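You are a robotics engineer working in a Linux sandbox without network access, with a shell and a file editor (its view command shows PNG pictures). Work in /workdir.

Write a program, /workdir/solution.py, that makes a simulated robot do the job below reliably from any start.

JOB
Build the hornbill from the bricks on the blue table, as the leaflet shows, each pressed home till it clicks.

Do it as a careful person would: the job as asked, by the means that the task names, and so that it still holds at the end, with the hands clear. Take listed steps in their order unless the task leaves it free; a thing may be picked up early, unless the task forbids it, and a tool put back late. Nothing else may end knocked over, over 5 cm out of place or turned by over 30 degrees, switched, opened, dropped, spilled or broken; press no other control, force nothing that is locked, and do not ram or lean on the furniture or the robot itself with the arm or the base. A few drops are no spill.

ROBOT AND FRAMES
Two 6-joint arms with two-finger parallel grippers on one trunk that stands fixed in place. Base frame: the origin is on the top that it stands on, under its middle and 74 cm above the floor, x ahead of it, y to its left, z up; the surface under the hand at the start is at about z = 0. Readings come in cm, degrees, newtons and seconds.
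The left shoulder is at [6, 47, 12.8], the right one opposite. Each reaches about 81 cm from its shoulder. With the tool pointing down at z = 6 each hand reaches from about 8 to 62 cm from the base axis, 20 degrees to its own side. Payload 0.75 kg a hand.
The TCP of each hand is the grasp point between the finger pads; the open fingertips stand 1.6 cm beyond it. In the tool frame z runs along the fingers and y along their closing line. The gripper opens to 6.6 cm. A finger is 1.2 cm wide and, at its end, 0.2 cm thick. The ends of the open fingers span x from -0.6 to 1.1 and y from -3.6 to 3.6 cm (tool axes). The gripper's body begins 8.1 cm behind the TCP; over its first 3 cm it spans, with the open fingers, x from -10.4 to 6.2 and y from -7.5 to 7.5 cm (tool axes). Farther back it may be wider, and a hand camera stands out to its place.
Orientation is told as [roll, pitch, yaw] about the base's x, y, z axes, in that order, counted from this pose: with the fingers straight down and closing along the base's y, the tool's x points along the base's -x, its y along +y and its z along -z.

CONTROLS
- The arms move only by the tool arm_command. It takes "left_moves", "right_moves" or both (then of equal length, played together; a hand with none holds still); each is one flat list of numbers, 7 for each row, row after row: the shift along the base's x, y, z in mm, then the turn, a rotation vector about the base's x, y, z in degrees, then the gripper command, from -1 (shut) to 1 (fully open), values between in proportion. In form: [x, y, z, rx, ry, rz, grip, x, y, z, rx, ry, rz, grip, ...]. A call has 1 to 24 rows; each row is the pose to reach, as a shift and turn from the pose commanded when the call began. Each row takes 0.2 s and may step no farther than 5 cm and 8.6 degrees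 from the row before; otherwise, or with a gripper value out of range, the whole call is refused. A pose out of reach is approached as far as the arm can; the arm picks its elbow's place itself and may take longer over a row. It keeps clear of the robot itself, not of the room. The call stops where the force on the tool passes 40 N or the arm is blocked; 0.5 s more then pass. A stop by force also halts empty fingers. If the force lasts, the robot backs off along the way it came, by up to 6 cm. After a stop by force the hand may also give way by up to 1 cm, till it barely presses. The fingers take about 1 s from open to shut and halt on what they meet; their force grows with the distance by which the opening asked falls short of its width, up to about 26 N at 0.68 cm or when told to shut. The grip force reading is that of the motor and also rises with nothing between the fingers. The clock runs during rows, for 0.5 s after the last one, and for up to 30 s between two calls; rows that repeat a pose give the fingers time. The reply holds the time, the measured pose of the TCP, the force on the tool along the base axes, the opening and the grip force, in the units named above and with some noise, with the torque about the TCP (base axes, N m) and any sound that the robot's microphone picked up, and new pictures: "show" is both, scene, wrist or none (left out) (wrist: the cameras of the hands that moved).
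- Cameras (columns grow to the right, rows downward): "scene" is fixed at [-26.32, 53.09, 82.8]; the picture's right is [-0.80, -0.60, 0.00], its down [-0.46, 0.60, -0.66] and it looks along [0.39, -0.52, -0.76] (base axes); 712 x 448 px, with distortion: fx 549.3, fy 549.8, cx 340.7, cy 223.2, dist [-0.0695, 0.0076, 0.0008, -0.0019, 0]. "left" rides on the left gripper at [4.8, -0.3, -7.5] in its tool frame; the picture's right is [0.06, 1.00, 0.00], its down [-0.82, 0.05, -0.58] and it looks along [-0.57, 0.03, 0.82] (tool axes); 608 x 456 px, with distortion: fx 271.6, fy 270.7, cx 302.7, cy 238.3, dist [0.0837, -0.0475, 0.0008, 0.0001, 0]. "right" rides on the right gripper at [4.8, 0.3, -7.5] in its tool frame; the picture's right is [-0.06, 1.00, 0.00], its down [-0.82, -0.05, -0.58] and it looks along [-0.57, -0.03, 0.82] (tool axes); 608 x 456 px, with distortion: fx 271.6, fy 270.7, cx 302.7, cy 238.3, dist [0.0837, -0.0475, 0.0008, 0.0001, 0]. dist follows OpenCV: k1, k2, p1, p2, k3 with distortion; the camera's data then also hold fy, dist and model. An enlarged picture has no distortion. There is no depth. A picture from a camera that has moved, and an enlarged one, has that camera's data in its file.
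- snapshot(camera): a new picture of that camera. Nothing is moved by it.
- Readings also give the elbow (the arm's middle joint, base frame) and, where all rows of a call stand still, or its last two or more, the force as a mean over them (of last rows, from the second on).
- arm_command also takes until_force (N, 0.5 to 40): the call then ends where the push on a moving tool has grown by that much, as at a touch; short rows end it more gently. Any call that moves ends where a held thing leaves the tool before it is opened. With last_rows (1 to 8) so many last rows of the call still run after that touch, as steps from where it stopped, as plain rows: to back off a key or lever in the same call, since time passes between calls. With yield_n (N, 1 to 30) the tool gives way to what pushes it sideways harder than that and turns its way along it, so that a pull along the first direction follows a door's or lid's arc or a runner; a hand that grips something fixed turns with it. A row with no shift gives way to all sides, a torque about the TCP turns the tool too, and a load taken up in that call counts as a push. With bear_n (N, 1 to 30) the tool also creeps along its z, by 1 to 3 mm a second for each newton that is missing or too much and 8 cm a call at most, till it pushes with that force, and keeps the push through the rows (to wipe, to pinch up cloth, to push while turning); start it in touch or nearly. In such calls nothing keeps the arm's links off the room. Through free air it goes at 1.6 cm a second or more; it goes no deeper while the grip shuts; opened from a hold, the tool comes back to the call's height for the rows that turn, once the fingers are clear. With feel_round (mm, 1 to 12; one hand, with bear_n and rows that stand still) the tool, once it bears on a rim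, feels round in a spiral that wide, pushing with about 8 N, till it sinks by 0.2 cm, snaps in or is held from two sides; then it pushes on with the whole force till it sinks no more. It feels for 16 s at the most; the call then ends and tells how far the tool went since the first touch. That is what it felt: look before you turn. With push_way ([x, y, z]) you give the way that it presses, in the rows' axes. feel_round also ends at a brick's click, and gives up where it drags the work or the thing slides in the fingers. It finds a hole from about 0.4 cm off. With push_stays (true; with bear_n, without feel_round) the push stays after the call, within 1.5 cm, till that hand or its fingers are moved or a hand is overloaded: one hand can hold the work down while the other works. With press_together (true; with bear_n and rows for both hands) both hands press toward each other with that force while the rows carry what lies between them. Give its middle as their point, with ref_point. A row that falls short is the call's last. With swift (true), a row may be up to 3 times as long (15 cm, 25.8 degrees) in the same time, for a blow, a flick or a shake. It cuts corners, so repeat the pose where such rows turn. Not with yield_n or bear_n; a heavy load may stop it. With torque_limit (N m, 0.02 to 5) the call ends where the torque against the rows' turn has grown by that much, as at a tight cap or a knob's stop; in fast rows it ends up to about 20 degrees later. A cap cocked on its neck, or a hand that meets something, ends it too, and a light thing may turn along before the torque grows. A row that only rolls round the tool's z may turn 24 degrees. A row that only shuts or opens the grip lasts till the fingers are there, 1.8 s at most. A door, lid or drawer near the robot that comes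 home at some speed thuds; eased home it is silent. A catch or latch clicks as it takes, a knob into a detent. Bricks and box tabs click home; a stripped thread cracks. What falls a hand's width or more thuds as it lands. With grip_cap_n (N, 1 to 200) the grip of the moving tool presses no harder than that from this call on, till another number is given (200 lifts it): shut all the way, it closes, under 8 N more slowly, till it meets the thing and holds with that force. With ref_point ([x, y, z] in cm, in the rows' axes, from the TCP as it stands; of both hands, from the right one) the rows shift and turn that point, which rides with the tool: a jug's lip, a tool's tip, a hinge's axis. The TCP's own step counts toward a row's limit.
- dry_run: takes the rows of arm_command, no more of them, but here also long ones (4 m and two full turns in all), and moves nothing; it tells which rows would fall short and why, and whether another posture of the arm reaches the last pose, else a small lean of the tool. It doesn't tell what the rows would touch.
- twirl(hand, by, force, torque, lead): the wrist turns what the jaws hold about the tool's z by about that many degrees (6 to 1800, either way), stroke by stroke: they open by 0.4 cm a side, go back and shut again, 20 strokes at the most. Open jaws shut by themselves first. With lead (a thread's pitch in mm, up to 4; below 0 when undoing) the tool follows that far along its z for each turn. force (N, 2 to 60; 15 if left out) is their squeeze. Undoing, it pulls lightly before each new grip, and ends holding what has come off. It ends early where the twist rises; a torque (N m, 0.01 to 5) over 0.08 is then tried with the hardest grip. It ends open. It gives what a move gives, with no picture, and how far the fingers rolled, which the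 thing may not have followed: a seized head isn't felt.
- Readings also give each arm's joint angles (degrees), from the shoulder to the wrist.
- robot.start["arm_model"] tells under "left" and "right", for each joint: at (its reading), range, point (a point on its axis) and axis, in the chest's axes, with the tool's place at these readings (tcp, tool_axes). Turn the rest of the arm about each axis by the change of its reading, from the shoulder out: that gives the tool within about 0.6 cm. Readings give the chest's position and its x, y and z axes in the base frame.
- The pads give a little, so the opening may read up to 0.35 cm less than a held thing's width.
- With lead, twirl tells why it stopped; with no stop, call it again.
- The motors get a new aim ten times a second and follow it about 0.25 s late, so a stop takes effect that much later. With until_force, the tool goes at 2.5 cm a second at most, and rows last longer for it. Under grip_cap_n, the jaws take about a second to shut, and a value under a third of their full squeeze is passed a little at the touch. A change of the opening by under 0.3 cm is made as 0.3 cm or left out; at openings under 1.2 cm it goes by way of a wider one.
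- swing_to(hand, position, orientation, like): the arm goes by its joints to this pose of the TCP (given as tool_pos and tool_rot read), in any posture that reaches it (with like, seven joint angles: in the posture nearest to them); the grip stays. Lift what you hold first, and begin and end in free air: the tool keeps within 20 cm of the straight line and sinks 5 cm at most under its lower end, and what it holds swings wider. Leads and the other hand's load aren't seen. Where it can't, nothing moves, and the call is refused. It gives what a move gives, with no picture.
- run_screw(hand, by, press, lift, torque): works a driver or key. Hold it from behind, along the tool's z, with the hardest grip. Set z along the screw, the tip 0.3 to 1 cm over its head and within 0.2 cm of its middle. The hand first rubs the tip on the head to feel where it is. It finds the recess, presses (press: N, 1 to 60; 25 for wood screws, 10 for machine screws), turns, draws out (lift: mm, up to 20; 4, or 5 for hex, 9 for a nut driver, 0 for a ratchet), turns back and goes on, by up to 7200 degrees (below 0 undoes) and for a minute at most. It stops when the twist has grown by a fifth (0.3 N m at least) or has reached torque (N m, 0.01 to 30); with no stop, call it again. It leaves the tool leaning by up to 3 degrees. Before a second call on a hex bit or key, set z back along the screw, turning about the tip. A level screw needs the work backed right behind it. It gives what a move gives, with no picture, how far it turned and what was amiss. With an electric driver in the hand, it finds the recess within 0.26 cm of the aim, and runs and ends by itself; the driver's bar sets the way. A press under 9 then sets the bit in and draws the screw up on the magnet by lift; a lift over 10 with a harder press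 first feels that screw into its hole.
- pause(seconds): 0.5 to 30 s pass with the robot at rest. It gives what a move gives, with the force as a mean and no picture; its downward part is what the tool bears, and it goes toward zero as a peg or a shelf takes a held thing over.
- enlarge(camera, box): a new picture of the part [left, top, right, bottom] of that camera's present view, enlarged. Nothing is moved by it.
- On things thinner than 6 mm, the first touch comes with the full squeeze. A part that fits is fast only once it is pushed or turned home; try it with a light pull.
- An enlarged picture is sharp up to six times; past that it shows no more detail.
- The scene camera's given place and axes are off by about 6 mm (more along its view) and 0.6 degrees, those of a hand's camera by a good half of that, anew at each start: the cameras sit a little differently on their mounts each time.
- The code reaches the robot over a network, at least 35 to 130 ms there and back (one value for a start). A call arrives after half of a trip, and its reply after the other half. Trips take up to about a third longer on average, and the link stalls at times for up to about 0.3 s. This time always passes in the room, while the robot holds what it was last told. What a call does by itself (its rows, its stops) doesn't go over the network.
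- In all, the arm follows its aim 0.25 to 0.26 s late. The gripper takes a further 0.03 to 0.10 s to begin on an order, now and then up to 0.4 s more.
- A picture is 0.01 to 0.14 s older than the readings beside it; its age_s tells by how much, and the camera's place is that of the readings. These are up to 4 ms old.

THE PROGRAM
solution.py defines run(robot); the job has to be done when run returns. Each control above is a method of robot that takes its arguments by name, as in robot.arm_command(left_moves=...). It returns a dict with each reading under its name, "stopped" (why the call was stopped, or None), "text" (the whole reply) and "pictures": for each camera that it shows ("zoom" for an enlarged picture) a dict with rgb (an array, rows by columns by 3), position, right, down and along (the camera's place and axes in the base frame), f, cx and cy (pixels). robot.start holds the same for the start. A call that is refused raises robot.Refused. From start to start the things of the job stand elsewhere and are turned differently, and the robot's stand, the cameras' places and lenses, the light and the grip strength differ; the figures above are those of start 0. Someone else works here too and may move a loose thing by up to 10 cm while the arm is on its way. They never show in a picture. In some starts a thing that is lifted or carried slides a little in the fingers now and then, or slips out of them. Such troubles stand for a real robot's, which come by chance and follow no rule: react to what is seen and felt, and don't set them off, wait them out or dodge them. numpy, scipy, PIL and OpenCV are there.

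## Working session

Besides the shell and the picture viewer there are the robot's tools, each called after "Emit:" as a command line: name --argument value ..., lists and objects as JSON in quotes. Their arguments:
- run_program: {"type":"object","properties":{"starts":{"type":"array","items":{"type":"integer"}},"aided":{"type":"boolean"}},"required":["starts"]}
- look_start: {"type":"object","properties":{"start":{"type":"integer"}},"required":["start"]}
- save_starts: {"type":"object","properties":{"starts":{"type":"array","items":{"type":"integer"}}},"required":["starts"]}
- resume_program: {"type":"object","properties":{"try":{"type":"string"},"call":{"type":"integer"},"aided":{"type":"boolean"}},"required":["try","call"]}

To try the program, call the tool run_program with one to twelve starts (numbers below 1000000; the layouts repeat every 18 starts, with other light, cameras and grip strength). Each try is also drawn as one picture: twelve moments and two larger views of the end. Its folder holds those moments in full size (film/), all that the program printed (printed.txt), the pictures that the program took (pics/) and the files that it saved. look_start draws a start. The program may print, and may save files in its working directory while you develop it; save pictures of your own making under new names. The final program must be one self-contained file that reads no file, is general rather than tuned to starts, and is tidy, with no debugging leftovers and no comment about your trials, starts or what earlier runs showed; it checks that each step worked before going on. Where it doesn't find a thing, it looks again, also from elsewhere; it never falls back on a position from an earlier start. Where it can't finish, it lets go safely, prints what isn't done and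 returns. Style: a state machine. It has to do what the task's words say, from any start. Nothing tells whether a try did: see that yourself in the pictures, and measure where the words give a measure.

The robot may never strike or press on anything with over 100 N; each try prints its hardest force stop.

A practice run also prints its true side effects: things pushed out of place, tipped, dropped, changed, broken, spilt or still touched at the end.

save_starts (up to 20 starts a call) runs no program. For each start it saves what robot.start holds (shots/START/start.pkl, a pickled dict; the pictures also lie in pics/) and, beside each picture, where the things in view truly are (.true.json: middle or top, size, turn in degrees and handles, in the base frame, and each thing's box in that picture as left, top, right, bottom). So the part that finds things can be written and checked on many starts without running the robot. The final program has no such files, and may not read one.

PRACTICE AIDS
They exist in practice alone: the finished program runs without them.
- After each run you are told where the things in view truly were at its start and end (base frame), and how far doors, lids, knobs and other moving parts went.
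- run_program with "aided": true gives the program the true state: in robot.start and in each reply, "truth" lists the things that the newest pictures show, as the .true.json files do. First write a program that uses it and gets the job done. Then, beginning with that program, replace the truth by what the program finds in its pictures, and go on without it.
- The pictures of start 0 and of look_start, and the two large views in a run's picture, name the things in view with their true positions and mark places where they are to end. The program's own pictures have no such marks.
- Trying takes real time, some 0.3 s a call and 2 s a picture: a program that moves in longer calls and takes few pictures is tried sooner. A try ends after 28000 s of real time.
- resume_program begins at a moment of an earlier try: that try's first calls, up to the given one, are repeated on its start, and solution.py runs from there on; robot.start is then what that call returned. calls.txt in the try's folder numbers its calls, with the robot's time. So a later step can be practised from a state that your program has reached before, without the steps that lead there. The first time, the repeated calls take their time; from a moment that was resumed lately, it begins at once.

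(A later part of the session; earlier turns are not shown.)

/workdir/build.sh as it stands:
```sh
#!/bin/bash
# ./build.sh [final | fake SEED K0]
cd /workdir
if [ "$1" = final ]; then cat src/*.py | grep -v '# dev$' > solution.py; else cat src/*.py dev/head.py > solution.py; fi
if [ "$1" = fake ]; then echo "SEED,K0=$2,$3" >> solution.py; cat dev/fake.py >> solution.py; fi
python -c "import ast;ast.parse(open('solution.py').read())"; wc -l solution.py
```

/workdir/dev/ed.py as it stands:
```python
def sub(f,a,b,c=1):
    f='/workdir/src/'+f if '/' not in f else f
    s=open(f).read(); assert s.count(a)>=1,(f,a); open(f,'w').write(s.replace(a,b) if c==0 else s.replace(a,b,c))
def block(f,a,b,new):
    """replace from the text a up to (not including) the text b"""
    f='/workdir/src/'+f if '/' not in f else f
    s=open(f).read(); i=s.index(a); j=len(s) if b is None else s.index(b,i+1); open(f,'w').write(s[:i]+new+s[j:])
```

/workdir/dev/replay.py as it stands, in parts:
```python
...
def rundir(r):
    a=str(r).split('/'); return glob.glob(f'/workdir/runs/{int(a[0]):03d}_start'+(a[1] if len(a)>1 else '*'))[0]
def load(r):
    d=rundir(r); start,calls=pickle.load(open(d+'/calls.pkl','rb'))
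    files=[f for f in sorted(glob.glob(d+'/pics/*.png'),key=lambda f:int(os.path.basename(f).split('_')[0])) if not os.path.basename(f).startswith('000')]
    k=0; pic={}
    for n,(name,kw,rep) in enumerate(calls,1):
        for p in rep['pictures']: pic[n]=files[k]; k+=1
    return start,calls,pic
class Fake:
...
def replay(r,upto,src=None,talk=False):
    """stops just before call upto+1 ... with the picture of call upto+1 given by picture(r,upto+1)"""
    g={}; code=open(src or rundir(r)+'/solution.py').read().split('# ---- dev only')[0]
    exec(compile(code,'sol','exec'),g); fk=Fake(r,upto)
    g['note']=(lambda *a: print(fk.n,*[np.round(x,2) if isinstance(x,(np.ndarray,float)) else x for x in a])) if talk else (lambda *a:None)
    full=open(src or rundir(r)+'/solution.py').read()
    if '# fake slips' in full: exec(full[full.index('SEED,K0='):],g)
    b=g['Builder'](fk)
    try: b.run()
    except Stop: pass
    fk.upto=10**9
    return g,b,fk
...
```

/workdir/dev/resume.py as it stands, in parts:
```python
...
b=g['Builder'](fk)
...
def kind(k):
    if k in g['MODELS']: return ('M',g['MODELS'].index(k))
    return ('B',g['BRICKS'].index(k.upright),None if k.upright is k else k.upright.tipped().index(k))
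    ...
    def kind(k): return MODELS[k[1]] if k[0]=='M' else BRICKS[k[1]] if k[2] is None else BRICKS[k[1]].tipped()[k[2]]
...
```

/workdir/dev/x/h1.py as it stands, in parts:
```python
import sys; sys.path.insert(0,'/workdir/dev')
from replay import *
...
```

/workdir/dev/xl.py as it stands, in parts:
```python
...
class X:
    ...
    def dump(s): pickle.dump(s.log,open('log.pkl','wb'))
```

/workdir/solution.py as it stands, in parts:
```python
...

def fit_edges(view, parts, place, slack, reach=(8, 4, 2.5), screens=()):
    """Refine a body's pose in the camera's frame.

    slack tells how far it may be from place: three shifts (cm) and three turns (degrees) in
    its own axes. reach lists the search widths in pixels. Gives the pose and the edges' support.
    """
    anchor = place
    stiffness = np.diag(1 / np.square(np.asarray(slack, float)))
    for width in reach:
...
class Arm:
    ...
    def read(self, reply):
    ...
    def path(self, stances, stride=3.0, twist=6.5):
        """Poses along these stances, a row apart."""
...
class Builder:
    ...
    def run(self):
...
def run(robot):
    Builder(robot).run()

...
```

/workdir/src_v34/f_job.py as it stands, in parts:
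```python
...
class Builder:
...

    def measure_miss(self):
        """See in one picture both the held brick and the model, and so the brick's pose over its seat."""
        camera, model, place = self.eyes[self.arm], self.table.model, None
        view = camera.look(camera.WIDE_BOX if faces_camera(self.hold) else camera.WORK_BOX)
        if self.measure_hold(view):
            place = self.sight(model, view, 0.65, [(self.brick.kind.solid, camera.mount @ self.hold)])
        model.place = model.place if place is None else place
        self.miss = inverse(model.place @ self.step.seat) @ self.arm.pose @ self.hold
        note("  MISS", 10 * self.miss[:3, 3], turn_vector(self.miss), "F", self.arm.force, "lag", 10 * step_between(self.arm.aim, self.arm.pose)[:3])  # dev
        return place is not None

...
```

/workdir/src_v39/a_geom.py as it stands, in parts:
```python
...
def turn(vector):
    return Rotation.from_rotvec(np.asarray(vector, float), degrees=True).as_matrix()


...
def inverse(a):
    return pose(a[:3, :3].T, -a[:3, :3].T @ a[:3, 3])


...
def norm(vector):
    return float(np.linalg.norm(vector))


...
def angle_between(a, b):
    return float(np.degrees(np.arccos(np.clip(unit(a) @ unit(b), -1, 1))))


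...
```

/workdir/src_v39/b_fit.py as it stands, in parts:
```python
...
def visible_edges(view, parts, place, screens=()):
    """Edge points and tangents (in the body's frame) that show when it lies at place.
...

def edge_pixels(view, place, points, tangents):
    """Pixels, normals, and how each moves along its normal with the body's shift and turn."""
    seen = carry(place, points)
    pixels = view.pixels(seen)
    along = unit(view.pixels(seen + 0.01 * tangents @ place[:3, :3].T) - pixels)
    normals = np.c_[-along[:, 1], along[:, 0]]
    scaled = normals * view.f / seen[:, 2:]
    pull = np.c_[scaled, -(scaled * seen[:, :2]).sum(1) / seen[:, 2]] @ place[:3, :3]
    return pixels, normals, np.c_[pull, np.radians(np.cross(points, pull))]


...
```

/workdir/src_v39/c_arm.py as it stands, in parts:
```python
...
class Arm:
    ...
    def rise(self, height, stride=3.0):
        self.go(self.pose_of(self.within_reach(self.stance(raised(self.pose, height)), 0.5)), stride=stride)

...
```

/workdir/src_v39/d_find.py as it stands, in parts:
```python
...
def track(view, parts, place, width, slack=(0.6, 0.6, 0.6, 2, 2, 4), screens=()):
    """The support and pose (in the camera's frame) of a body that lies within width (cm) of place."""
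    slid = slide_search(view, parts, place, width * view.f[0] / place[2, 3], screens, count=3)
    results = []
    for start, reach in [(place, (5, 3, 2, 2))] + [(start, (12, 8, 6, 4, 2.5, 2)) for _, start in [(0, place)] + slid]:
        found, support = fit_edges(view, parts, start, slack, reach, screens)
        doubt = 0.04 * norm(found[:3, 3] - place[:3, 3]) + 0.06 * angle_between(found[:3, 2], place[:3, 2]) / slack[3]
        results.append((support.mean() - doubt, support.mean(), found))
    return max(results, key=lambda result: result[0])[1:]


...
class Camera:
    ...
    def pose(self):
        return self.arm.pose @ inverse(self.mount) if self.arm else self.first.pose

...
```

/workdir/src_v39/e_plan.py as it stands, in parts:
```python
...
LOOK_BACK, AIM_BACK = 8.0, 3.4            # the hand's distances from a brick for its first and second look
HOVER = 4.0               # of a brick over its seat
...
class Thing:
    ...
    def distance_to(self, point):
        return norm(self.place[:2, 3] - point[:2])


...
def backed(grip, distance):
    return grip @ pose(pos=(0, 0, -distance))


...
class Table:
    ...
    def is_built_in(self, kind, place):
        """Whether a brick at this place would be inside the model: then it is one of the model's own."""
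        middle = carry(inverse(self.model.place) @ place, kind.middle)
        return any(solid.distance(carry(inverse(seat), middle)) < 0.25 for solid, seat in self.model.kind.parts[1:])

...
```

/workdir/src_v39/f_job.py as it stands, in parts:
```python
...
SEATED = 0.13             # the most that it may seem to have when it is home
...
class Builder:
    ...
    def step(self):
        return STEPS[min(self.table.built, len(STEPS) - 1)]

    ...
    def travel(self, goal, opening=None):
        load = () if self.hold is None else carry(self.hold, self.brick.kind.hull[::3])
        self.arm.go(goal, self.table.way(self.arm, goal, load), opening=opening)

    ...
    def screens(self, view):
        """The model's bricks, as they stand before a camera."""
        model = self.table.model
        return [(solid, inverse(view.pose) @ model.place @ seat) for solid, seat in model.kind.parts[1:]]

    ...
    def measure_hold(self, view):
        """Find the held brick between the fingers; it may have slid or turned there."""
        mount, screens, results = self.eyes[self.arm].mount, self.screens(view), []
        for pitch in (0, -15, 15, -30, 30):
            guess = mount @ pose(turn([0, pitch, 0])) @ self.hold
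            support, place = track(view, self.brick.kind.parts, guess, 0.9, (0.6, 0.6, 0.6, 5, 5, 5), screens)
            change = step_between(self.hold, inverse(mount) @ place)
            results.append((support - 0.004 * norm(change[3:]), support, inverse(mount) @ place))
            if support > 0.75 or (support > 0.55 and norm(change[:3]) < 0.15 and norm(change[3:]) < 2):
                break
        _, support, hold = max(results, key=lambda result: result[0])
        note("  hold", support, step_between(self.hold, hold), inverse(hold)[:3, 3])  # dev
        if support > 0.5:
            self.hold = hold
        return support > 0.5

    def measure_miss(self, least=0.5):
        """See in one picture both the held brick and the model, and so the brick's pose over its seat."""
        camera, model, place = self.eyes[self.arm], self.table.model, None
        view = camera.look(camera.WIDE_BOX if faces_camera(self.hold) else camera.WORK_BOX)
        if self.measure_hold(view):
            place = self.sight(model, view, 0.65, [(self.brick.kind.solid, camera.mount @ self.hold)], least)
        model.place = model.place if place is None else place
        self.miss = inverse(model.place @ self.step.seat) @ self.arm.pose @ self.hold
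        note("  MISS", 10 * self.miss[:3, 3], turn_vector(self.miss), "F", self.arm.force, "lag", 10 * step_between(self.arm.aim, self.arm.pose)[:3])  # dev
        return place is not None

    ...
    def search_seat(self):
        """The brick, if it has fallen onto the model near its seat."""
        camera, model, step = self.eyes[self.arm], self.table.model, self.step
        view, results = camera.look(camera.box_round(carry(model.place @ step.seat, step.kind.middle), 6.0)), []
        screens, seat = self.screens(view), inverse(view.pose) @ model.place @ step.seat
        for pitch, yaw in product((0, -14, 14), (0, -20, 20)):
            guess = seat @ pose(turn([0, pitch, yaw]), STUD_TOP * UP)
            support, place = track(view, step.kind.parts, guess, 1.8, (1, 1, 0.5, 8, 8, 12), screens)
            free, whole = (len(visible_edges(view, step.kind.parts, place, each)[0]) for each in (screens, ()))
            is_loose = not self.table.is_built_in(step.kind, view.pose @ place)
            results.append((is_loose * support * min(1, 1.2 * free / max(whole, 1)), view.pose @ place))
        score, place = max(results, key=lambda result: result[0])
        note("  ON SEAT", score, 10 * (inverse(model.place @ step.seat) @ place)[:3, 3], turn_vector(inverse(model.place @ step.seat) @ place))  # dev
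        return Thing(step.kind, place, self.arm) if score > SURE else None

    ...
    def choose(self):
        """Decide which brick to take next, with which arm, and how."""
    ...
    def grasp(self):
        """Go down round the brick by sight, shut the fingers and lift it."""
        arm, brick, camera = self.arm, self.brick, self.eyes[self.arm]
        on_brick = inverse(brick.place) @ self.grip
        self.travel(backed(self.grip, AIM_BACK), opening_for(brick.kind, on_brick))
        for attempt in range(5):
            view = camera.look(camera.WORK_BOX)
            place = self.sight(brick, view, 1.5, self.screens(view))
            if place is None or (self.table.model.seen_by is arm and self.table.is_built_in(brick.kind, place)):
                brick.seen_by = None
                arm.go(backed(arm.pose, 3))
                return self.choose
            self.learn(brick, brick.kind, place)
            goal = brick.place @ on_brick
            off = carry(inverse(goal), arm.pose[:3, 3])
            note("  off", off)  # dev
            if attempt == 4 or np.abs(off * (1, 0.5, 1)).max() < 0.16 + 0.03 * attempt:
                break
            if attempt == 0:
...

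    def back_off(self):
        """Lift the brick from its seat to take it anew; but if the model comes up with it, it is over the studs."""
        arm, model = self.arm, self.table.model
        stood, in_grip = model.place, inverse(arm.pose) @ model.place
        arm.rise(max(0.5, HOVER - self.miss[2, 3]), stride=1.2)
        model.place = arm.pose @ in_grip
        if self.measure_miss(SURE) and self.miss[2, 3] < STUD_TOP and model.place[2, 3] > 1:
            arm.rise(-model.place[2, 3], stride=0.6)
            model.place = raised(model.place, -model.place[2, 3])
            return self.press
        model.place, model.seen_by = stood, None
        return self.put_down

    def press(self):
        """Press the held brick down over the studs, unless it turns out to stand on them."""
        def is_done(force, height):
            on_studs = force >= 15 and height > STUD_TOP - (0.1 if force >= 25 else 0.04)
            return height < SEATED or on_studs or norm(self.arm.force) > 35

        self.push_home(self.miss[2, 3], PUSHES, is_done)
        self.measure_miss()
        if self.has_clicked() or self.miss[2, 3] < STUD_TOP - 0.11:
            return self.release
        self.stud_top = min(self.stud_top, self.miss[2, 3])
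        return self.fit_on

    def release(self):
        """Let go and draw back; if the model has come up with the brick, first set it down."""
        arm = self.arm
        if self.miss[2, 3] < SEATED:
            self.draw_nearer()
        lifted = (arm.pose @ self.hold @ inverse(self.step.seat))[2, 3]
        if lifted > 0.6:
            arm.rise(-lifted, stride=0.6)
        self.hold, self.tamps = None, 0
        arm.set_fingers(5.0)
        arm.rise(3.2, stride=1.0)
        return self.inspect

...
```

View /workdir/v/a.png

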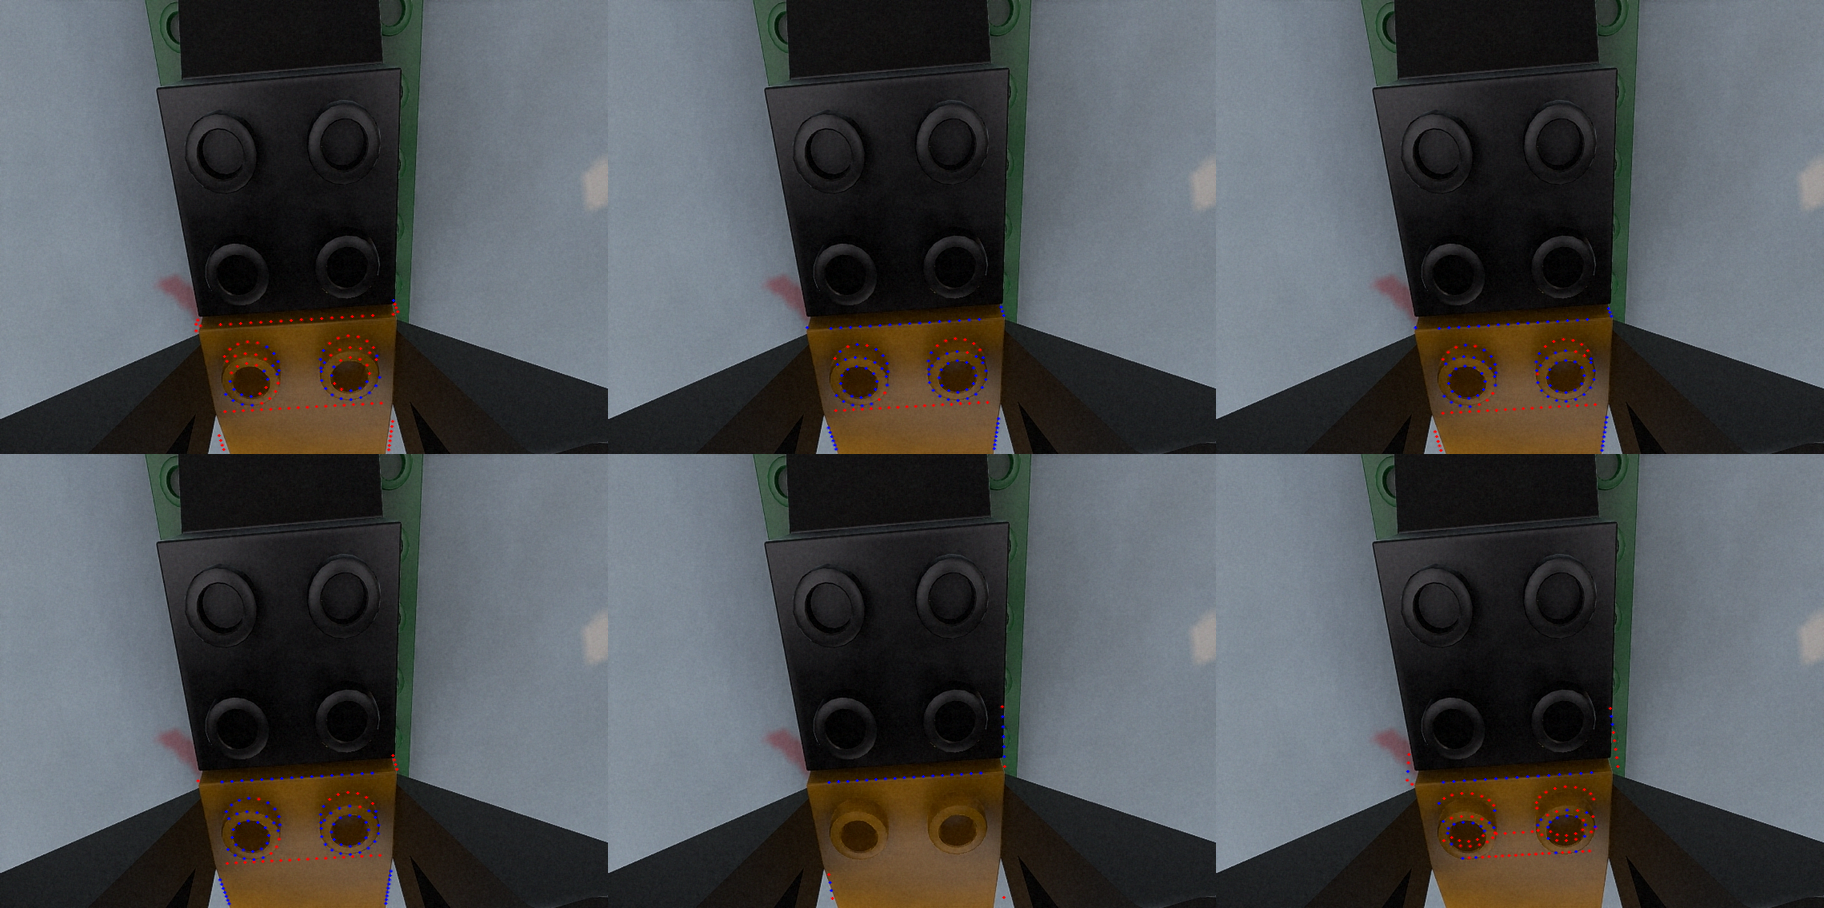

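```bash
cd /workdir && cat > dev/x/cnt.py <<'E'
import sys,pickle; sys.path.insert(0,'/workdir/dev')
from replay import *
r=sys.argv[1]
g={}; code=open(rundir(r)+'/solution.py').read().split('# ---- dev only')[0]
exec(compile(code,'sol','exec'),g); fk=Fake(r,10**9); g['note']=lambda *a:None
full=open(rundir(r)+'/solution.py').read()
if '# fake slips' in full: exec(full[full.index('SEED,K0='):],g)
out=[]; old=g['fit_edges']
def fe(*a,**k):
    p,s=old(*a,**k); f=sys._getframe(1); names=[]
    while f and len(names)<4: names.append(f.f_code.co_name); f=f.f_back
    out.append((fk.n,names,len(s),s.mean())); return p,s
g['fit_edges']=fe
try: g['Builder'](fk).run()
except Stop: pass
pickle.dump(out,open('/workdir/dev/x/cnt_%s.pkl'%r.replace('/','_'),'wb'))
E
export OMP_NUM_THREADS=1 OPENBLAS_NUM_THREADS=1; (for r in 39/145 39/151 37/132; do python dev/x/cnt.py $r; done) & (for r in 39/153 39/147 37/139; do python dev/x/cnt.py $r; done); wait
python - <<'E'
import pickle,glob,collections,numpy as np
D=collections.defaultdict(list)
for f in glob.glob('dev/x/cnt_*.pkl'):
    best={}
    for n,names,c,m in pickle.load(open(f,'rb')):
        ctx=[x for x in names if x in('measure_hold','sight','identify','measure_seat','search_seat','calibrate','find_leaflet')][0]
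        k=(n,ctx)
        if m>best.get(k,(0,0))[0]: best[k]=(m,c)
    for (n,ctx),(m,c) in best.items():
        if m>0.5: D[ctx].append((c,round(m,2),f[10:-4],n))
for k,v in D.items():
    v.sort(); print(k,len(v),np.percentile([x[0] for x in v],[1,5,25,50]),v[:8])
E
```

```text
The hornbill is built.
The hornbill is built.
The hornbill is built.
The hornbill is built.
The hornbill is built.
The hornbill is built.
calibrate 12 [ 97.    97.   103.75 104.  ] [(97, np.float64(1.0), '37_139', 6), (97, np.float64(1.0), '39_151', 6), (103, np.float64(1.0), '37_132', 4), (104, np.float64(1.0), '37_139', 5), (104, np.float64(1.0), '39_147', 6), (104, np.float64(1.0), '39_153', 5), (104, np.float64(1.0), '39_153', 6), (105, np.float64(1.0), '37_132', 5)]
find_leaflet 4 [339.99 343.95 363.75 376.5 ] [(339, np.float64(0.59), '37_139', 7), (372, np.float64(0.53), '39_147', 7), (381, np.float64(0.56), '39_151', 7), (381, np.float64(0.71), '37_132', 6)]
identify 211 [ 69.8 203.  224.  262. ] [(40, np.float64(0.74), '37_132', 693), (46, np.float64(0.8), '37_139', 753), (68, np.float64(0.7), '37_132', 181), (86, np.float64(0.69), '37_132', 495), (131, np.float64(0.53), '37_132', 696), (136, np.float64(0.95), '37_139', 796), (155, np.float64(0.53), '37_132', 53), (165, np.float64(0.87), '37_139', 349)]
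sight 636 [152.   199.75 230.   458.  ] [(78, np.float64(0.94), '37_139', 357), (80, np.float64(0.94), '37_139', 355), (138, np.float64(0.99), '37_139', 712), (148, np.float64(0.99), '37_139', 714), (149, np.float64(0.92), '37_139', 802), (151, np.float64(0.93), '39_147', 489), (152, np.float64(0.88), '37_139', 804), (152, np.float64(0.92), '37_139', 399)]
measure_hold 411 [101.5 122.5 153.  183. ] [(60, np.float64(0.98), '37_139', 363), (64, np.float64(0.96), '37_139', 360), (97, np.float64(0.69), '39_151', 448), (98, np.float64(0.69), '37_139', 644), (100, np.float64(0.77), '39_153', 424), (115, np.float64(0.73), '37_139', 639), (115, np.float64(0.77), '37_139', 641), (117, np.float64(0.79), '39_147', 495)]
measure_seat 112 [165.11 166.   187.   395.5 ] [(165, np.float64(0.87), '39_145', 154), (165, np.float64(0.89), '39_145', 163), (166, np.float64(0.83), '39_151', 153), (166, np.float64(0.88), '37_139', 118), (166, np.float64(0.88), '39_153', 108), (166, np.float64(0.92), '37_132', 434), (166, np.float64(0.92), '37_139', 127), (166, np.float64(0.92), '37_139', 202)]
search_seat 10 [ 66.54  68.7  117.5  223.  ] [(66, np.float64(0.92), '39_151', 338), (72, np.float64(0.91), '37_139', 328), (103, np.float64(0.81), '37_132', 492), (161, np.float64(0.55), '37_139', 683), (222, np.float64(0.92), '37_132', 400), (224, np.float64(0.96), '37_132', 248), (225, np.float64(0.57), '37_132', 691), (274, np.float64(0.94), '37_139', 504)]
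```

```bash
cd /workdir && cat dev/ed.py && cat > /tmp/e1.py <<'E'
import sys; sys.path.insert(0,'/workdir/dev')
from ed import *
sub('src/b_fit.py','''def edge_pixels(view, place, points, tangents):''','''def edge_count(view, parts, place, screens=()):
    return max(1, len(visible_edges(view, parts, place, screens)[0]))


def edge_pixels(view, place, points, tangents):''')
sub('src/d_find.py','''        doubt = 0.04 * norm(found[:3, 3] - place[:3, 3]) + 0.06 * angle_between(found[:3, 2], place[:3, 2]) / slack[3]
        results.append((support.mean() - doubt, support.mean(), found))''','''        support = support.sum() / max(len(support), 50)            # a few edges fit anywhere
        doubt = 0.04 * norm(found[:3, 3] - place[:3, 3]) + 0.06 * angle_between(found[:3, 2], place[:3, 2]) / slack[3]
        results.append((support - doubt, support, found))''')
sub('src/f_job.py','''        mount, screens, results = self.eyes[self.arm].mount, self.screens(view), []
        for pitch in (0, -15, 15, -30, 30):
            guess = mount @ pose(turn([0, pitch, 0])) @ self.hold
            support, place = track(view, self.brick.kind.parts, guess, 0.9, (0.6, 0.6, 0.6, 5, 5, 5), screens)
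''','''        mount, parts, screens = self.eyes[self.arm].mount, self.brick.kind.parts, self.screens(view)
        expected, results = edge_count(view, parts, mount @ self.hold, screens), []
        for pitch in (0, -15, 15, -30, 30):
            guess = mount @ pose(turn([0, pitch, 0])) @ self.hold
            support, place = track(view, parts, guess, 0.9, (0.6, 0.6, 0.6, 5, 5, 5), screens)
            support *= min(1, 1.2 * edge_count(view, parts, place, screens) / expected)
''')
sub('src/f_job.py','''            free, whole = (len(visible_edges(view, step.kind.parts, place, each)[0]) for each in (screens, ()))
            is_loose = not self.table.is_built_in(step.kind, view.pose @ place)
            results.append((is_loose * support * min(1, 1.2 * free / max(whole, 1)), view.pose @ place))''','''            free, whole = (edge_count(view, step.kind.parts, place, each) for each in (screens, ()))
            is_loose = not self.table.is_built_in(step.kind, view.pose @ place)
            results.append((is_loose * support * min(1, 1.2 * free / whole), view.pose @ place))''')
block('src/f_job.py','    def back_off(self):','    def press(self):','''    def back_off(self):
        """Lift the brick from its seat to take it anew; but if the model doesn't stay behind, it is over the studs."""
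        has_landed = self.miss[2, 3] < 0.8
        self.arm.rise(max(0.5, HOVER - self.miss[2, 3]), stride=1.2)
        if has_landed and not self.measure_miss():
            return self.release
        self.table.model.seen_by = None
        return self.put_down

''')
sub('src/f_job.py','''        lifted = (arm.pose @ self.hold @ inverse(self.step.seat))[2, 3]
        if lifted > 0.6:
            arm.rise(-lifted, stride=0.6)''','''        lifted = (arm.pose @ self.hold)[2, 3] - self.step.seat[2, 3]
        if lifted > 0.6:
            arm.rise(SEATED - lifted, stride=0.6)''')
sub('src/f_job.py','''    def measure_miss(self, least=0.5):''','''    def measure_miss(self):''')
sub('src/f_job.py','''[(self.brick.kind.solid, camera.mount @ self.hold)], least)''','''[(self.brick.kind.solid, camera.mount @ self.hold)])''')
sub('src/f_job.py','''            if place is None or (self.table.model.seen_by is arm and self.table.is_built_in(brick.kind, place)):
                brick.seen_by = None
''','''            if place is None and attempt and is_screened:
                break
            if place is None or (self.table.model.seen_by is arm and self.table.is_built_in(brick.kind, place)):
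                brick.seen_by = None
                self.table.refused.append((arm, self.grip))
''')
sub('src/f_job.py','''        on_brick = inverse(brick.place) @ self.grip
        self.travel(backed(self.grip, AIM_BACK)''','''        on_brick = inverse(brick.place) @ self.grip
        is_screened = brick.distance_to(self.table.model.place[:, 3]) < 10     # the model may hide it at the last
        self.travel(backed(self.grip, AIM_BACK)''')
E
python /tmp/e1.py; grep -n "refused" src/*.py
```

```text
def sub(f,a,b,c=1):
    f='/workdir/src/'+f if '/' not in f else f
    s=open(f).read(); assert s.count(a)>=1,(f,a); open(f,'w').write(s.replace(a,b) if c==0 else s.replace(a,b,c))
def block(f,a,b,new):
    """replace from the text a up to (not including) the text b"""
    f='/workdir/src/'+f if '/' not in f else f
    s=open(f).read(); i=s.index(a); j=len(s) if b is None else s.index(b,i+1); open(f,'w').write(s[:i]+new+s[j:])
src/e_plan.py:155:        self.refused = []                  # (arm, pose) to which no way was found
src/e_plan.py:194:        if any(other is arm and np.abs((grips - goal) * (10, 10, 10, 1)).max((1, 2)).min() < 2 for other, goal in self.refused):
src/e_plan.py:302:        self.refused.append((arm, goal))
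src/f_job.py:56:        self.table.refused = []
src/f_job.py:449:        if table.refused:
src/f_job.py:450:            table.refused = []
src/f_job.py:481:            table.refused.append((arm, self.facing))
src/f_job.py:530:                self.table.refused.append((arm, self.grip))
```

```bash
cd /workdir && cat dev/x/go.py; cat > dev/x/go4.py <<'E'
def experiment(b):
    global STOP
    STOP=b.table.built+1; ch=b.choose
    b.choose=lambda: None if b.table.built==STOP else ch()
    b.choose.__name__='choose'; b.measure_miss(); b.prepare=b.back_off; b.run()
E
python dev/resume.py 39/148 429 dev/x/go4.py
```

```text
def experiment(b):
    b.prepare=b.choose; b.run()
ok 117525 built 7 arm right
```

Emit:
resume_program --try "039_start148" --call 429

```text
start 148: the program ran to its end; ended at 572 s after 19 calls; force stops 0; side effects: none; picture: runs/040_start148/film.png
truly, at the start (base frame, cm): green base plate middle [22.9, -11.5, 0.5], turned -110.0 degrees; brown two-by-four brick middle [33.6, -15.6, 1.2], turned 72.0 degrees; white two-by-two sloped brick middle [29.8, 1.0, 1.2], turned -139.0 degrees; white two-by-three brick middle [27.7, -40.0, 1.2], turned 31.0 degrees; black two-by-two sloped brick middle [19.0, 11.2, 1.2], turned 5.0 degrees; black two-by-two brick middle [22.1, 2.0, 1.2], turned 145.0 degrees; black two-by-two sloped brick middle [30.4, 12.0, 1.2], turned -51.0 degrees; black two-by-two brick middle [21.6, -33.0, 1.2], turned -25.0 degrees; yellow two-by-three sloped brick middle [5.1, -11.1, 1.2], turned 15.0 degrees; red two-by-two sloped brick middle [8.0, 26.3, 1.2], turned 12.0 degrees; leaflet middle [50.2, -4.7, 13.3], turned -90.0 degrees
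truly, at the end (base frame, cm): green base plate middle [22.0, -14.3, 0.5], turned -107.0 degrees; brown two-by-four brick middle [22.0, -14.3, 1.8], turned 73.0 degrees; white two-by-two sloped brick middle [20.6, -18.8, 1.8], turned -107.0 degrees; white two-by-three brick middle [22.2, -13.5, 3.7], turned 73.0 degrees; black two-by-two sloped brick middle [21.1, -17.3, 3.7], turned -107.0 degrees; black two-by-two brick middle [22.5, -12.7, 5.7], turned 163.0 degrees; black two-by-two sloped brick middle [21.5, -15.8, 5.7], turned -107.0 degrees; black two-by-two brick middle [22.0, -14.2, 7.6], turned -17.0 degrees; yellow two-by-three sloped brick middle [23.1, -10.4, 7.6], turned 73.0 degrees; red two-by-two sloped brick middle [8.0, 26.3, 1.2], turned 12.0 degrees
Not done: None. Still to go on: red 2x2 slope
real 477 cpu 4 strokes 2 halts 0
```

```bash
cd /workdir && cut -c1-200 runs/040_start148/log.txt; python dev/resume.py 39/148 462 dev/x/go.py
```

```text
   1   hold 0.74 [-0.05 0.01 0.29 -0.12 2.79 -0.16] [-1.39 0.01 0.93]
   1   sight 0.80 [-0.12 -0.02 -0.03 0.11 -0.05 0.11]
   1   MISS [0.15 -0.04 0.81] [0.11 2.61 -0.16] F [1.70 0.80 6.30] lag [-1.23 -0.06 1.45]
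   1 state back_off right 7
   3   hold 0.65 [0.01 0.00 0.01 0.03 0.18 0.01] [-1.38 0.00 0.94]
   3   sight 0.25 [0.11 -0.26 0.45 -0.66 -0.67 1.35]
   3   row 0.23
   3   MISS [-3.90 -0.52 36.92] [-0.01 4.01 0.09] F [-1.40 0.00 -3.80] lag [-0.88 -3.83 -2.73]
   3 state release right 7
   6 state inspect right 7
   7   sight 0.71 [0.04 -0.12 -0.04 0.03 -0.01 1.59]
   7   HOME 0.60 [-1.20 -0.03 -0.36] [0.03 1.71 -0.08] False
   7 state tamp right 7
  12    >> ['heard: click']
  12   push 30 [-0.70 -2.50 30.10] -0.14 click
  15 state inspect right 7
  16   sight 0.78 [-0.14 -0.22 0.06 -0.36 0.22 0.00]
  16   HOME 0.81 [0.06 0.05 -0.42] [0.09 0.93 0.18] True
  16 state choose right 8
ok 117136 built 7 arm right
```

Emit:
resume_program --try "039_start148" --call 462

```text
start 148: the program ran to its end; ended at 821 s after 182 calls; force stops 0; side effects: none; picture: runs/041_start148/film.png
truly, at the start (base frame, cm): green base plate middle [22.9, -11.5, 0.5], turned -110.0 degrees; brown two-by-four brick middle [33.6, -15.6, 1.2], turned 72.0 degrees; white two-by-two sloped brick middle [29.8, 1.0, 1.2], turned -139.0 degrees; white two-by-three brick middle [27.7, -40.0, 1.2], turned 31.0 degrees; black two-by-two sloped brick middle [19.0, 11.2, 1.2], turned 5.0 degrees; black two-by-two brick middle [22.1, 2.0, 1.2], turned 145.0 degrees; black two-by-two sloped brick middle [30.4, 12.0, 1.2], turned -51.0 degrees; black two-by-two brick middle [21.6, -33.0, 1.2], turned -25.0 degrees; yellow two-by-three sloped brick middle [5.1, -11.1, 1.2], turned 15.0 degrees; red two-by-two sloped brick middle [8.0, 26.3, 1.2], turned 12.0 degrees; leaflet middle [50.2, -4.7, 13.3], turned -90.0 degrees
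truly, at the end (base frame, cm): green base plate middle [21.5, -15.6, 0.5], turned -108.0 degrees; brown two-by-four brick middle [21.5, -15.6, 1.8], turned 72.0 degrees; white two-by-two sloped brick middle [20.0, -20.2, 1.8], turned -108.0 degrees; white two-by-three brick middle [21.8, -14.9, 3.7], turned 72.0 degrees; black two-by-two sloped brick middle [20.5, -18.7, 3.7], turned -108.0 degrees; black two-by-two brick middle [22.0, -14.1, 5.7], turned 162.0 degrees; black two-by-two sloped brick middle [21.0, -17.1, 5.7], turned -108.0 degrees; black two-by-two brick middle [21.5, -15.6, 7.6], turned -18.0 degrees; yellow two-by-three sloped brick middle [22.8, -11.8, 7.6], turned 72.0 degrees; red two-by-two sloped brick middle [22.0, -14.1, 9.5], turned -108.0 degrees
The hornbill is built.
real 291 cpu 35 strokes 11 halts 0
```

```bash
cd /workdir && python dev/sum.py 41 148 | cut -c1-500; head -70 runs/041_start148/log.txt | cut -c1-170
```

```text
[0] step 8: <yel2x3s/R 6.68> app gr fit. back_off PUT@17 vm SURV@31 vm app gr PUT@60 app gr fit..... pr click10. H0.80/-0.14 TAMP@100 click30 H0.80/0.53
[109] step 9: <red2x2s/L 4.80> app gr PUT@127 <red2x2s/R 0.80> app gr fit... pr click20. H0.92/-0.59 TAMP@170 click30 H0.93/-0.44
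[179] step 10:
   0 state choose right 7
   1 plan yellow 2x3 slope right 6.68 [25.74 22.36 0.75 14.72 0.00 0.00]   
   1 state approach right 7
   4 seen right yellow 2x3 slope [0.00 0.00 0.00] 0.80 [29.40 -34.78 0.00] 40.87 4.69
   4 learn yellow 2x3 slope [2.38 1.77 0.42] lean [-2.38 0.39 0.00] -0.02
   4 state choose right 7
   5 plan yellow 2x3 slope right 7.01 [26.96 25.23 0.65 13.92 3.24 -3.39]   
   5 state grasp right 7
   8   sight 0.98 [0.06 -0.07 0.05 -1.81 0.91 -0.71]
   8 learn yellow 2x3 slope [-0.10 -0.16 -0.68] lean [-2.52 3.26 0.00] 0.01
   8   off [0.35 -0.18 -3.13]
  10   sight 0.00 [0.00 0.00 -0.00 -0.00 0.00 -0.00]
  10   row 0.18
  11   gap 3.08
  13   hold 0.72 [-0.20 -0.02 0.02 -0.12 2.38 0.85] [-1.37 0.01 0.56]
  13 state deliver right 7
  13 state fit_on right 7
  16   hold 0.72 [0.00 0.00 -0.01 0.03 -0.02 -0.03] [-1.37 0.01 0.55]
  16   sight 0.04 [0.14 0.42 0.18 0.61 -0.74 -0.41]
  16   row 0.04
  16   MISS [9.99 -1.71 39.36] [0.47 -0.55 0.23] F [1.20 1.00 2.40] lag [2.66 -0.13 -0.82]
  16 state back_off right 7
  17 state put_down right 7
  17 spot cost 0.02
  20   hold 0.71 [0.04 0.01 0.09 0.28 1.54 -0.48] [-1.35 0.00 0.61]
  22   down 0.44 [-1.10 -2.60 11.00]
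  25 state choose right 7
  26 plan yellow 2x3 slope right 0.50 [53.03 38.47 0.75 6.26 0.00 0.00]   
  26 state view_model right 7
  31   sight 0.04 [-0.07 0.03 0.03 0.33 0.07 0.48]
  31   row 0.04
  31 state survey right 7
  35 seen scene green base plate [0.00 0.00 0.00] 0.76 [22.18 -14.95 -0.86] 72.00 0.38
  36 seen scene white 2x2 slope [0.00 0.00 0.00] 0.12 [31.21 56.07 -0.11] -179.89 5.95
  37 seen scene black 2x2 slope [0.00 0.00 0.00] 0.22 [45.96 -20.50 0.65] -44.76 0.22
  38 seen scene black 2x2 slope [0.00 0.00 0.00] 0.15 [20.01 50.65 0.13] 147.73 0.03
  39 seen scene black 2x2 slope [0.00 0.00 0.00] 0.13 [15.36 25.54 -1.16] 6.74 2.47
  40 seen scene black 2x2 slope [0.00 0.00 0.00] 0.20 [36.24 32.30 -2.24] -147.85 0.45
  41 seen scene black 2x2 slope [0.00 0.00 0.00] 0.15 [-3.13 2.15 -0.18] 155.53 3.32
  42 seen scene red 2x2 slope [0.00 0.00 0.00] 0.20 [45.46 -22.32 1.23] -45.43 0.19
  42 state choose right 7
  43 plan yellow 2x3 slope right 7.46 [53.03 38.47 0.75 6.26 0.00 0.00]   
  43 state view_model right 7
  47 seen right green base plate [0.00 0.00 0.00] 0.74 [21.30 -14.92 0.00] 69.90 2.58
  47 learn green base plate [-0.12 0.02 -2.10] lean [-2.30 0.69 0.00] -0.11
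  47 state choose right 7
  48 plan yellow 2x3 slope right 6.84 [53.03 38.47 0.75 6.26 0.00 0.00]   
  48 state approach right 7
  51 seen right yellow 2x3 slope [0.00 0.00 0.00] 0.72 [29.57 -15.24 0.01] 60.12 0.07
  51 learn yellow 2x3 slope [-0.15 0.04 0.83] lean [-2.36 0.73 0.00] -0.11
  51 state choose right 7
  52 plan yellow 2x3 slope right 7.03 [53.22 38.42 0.90 6.90 6.98 12.14]   
  52 state grasp right 7
  55   sight 0.81 [0.28 0.09 0.15 -0.02 -0.52 -0.34]
  55 learn yellow 2x3 slope [0.24 0.09 -0.34] lean [-1.93 1.04 0.00] -0.27
  55   off [0.32 0.05 -3.44]
  57   sight 0.73 [0.02 0.00 -0.00 0.07 -0.19 -0.32]
  57 learn yellow 2x3 slope [0.02 0.00 -0.32] lean [-1.82 1.21 0.00] -0.26
  57   off [-0.01 0.22 0.16]
  58   gap 3.30
  60   hold 0.74 [0.13 -0.23 0.05 10.87 -0.14 -0.02] [-1.17 0.07 0.85]
  60 state deliver right 7
  60 state put_down right 7
  60 spot cost 0.02
  63   hold 0.79 [0.00 -0.01 -0.00 0.27 0.00 0.02] [-1.17 0.08 0.85]
  65   down 0.08 [0.40 0.70 8.20]
  66   down 0.18 [0.70 -0.60 6.60]
  67   down 0.55 [1.40 -2.00 13.20]
  70 state choose right 7
  71 plan yellow 2x3 slope right 0.50 [40.60 30.69 0.75 -0.35 0.00 0.00]   
```

```bash
cd /workdir && ./build.sh && rm -rf src_v42 && cp -r src src_v42
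```

```text
1982 solution.py
```

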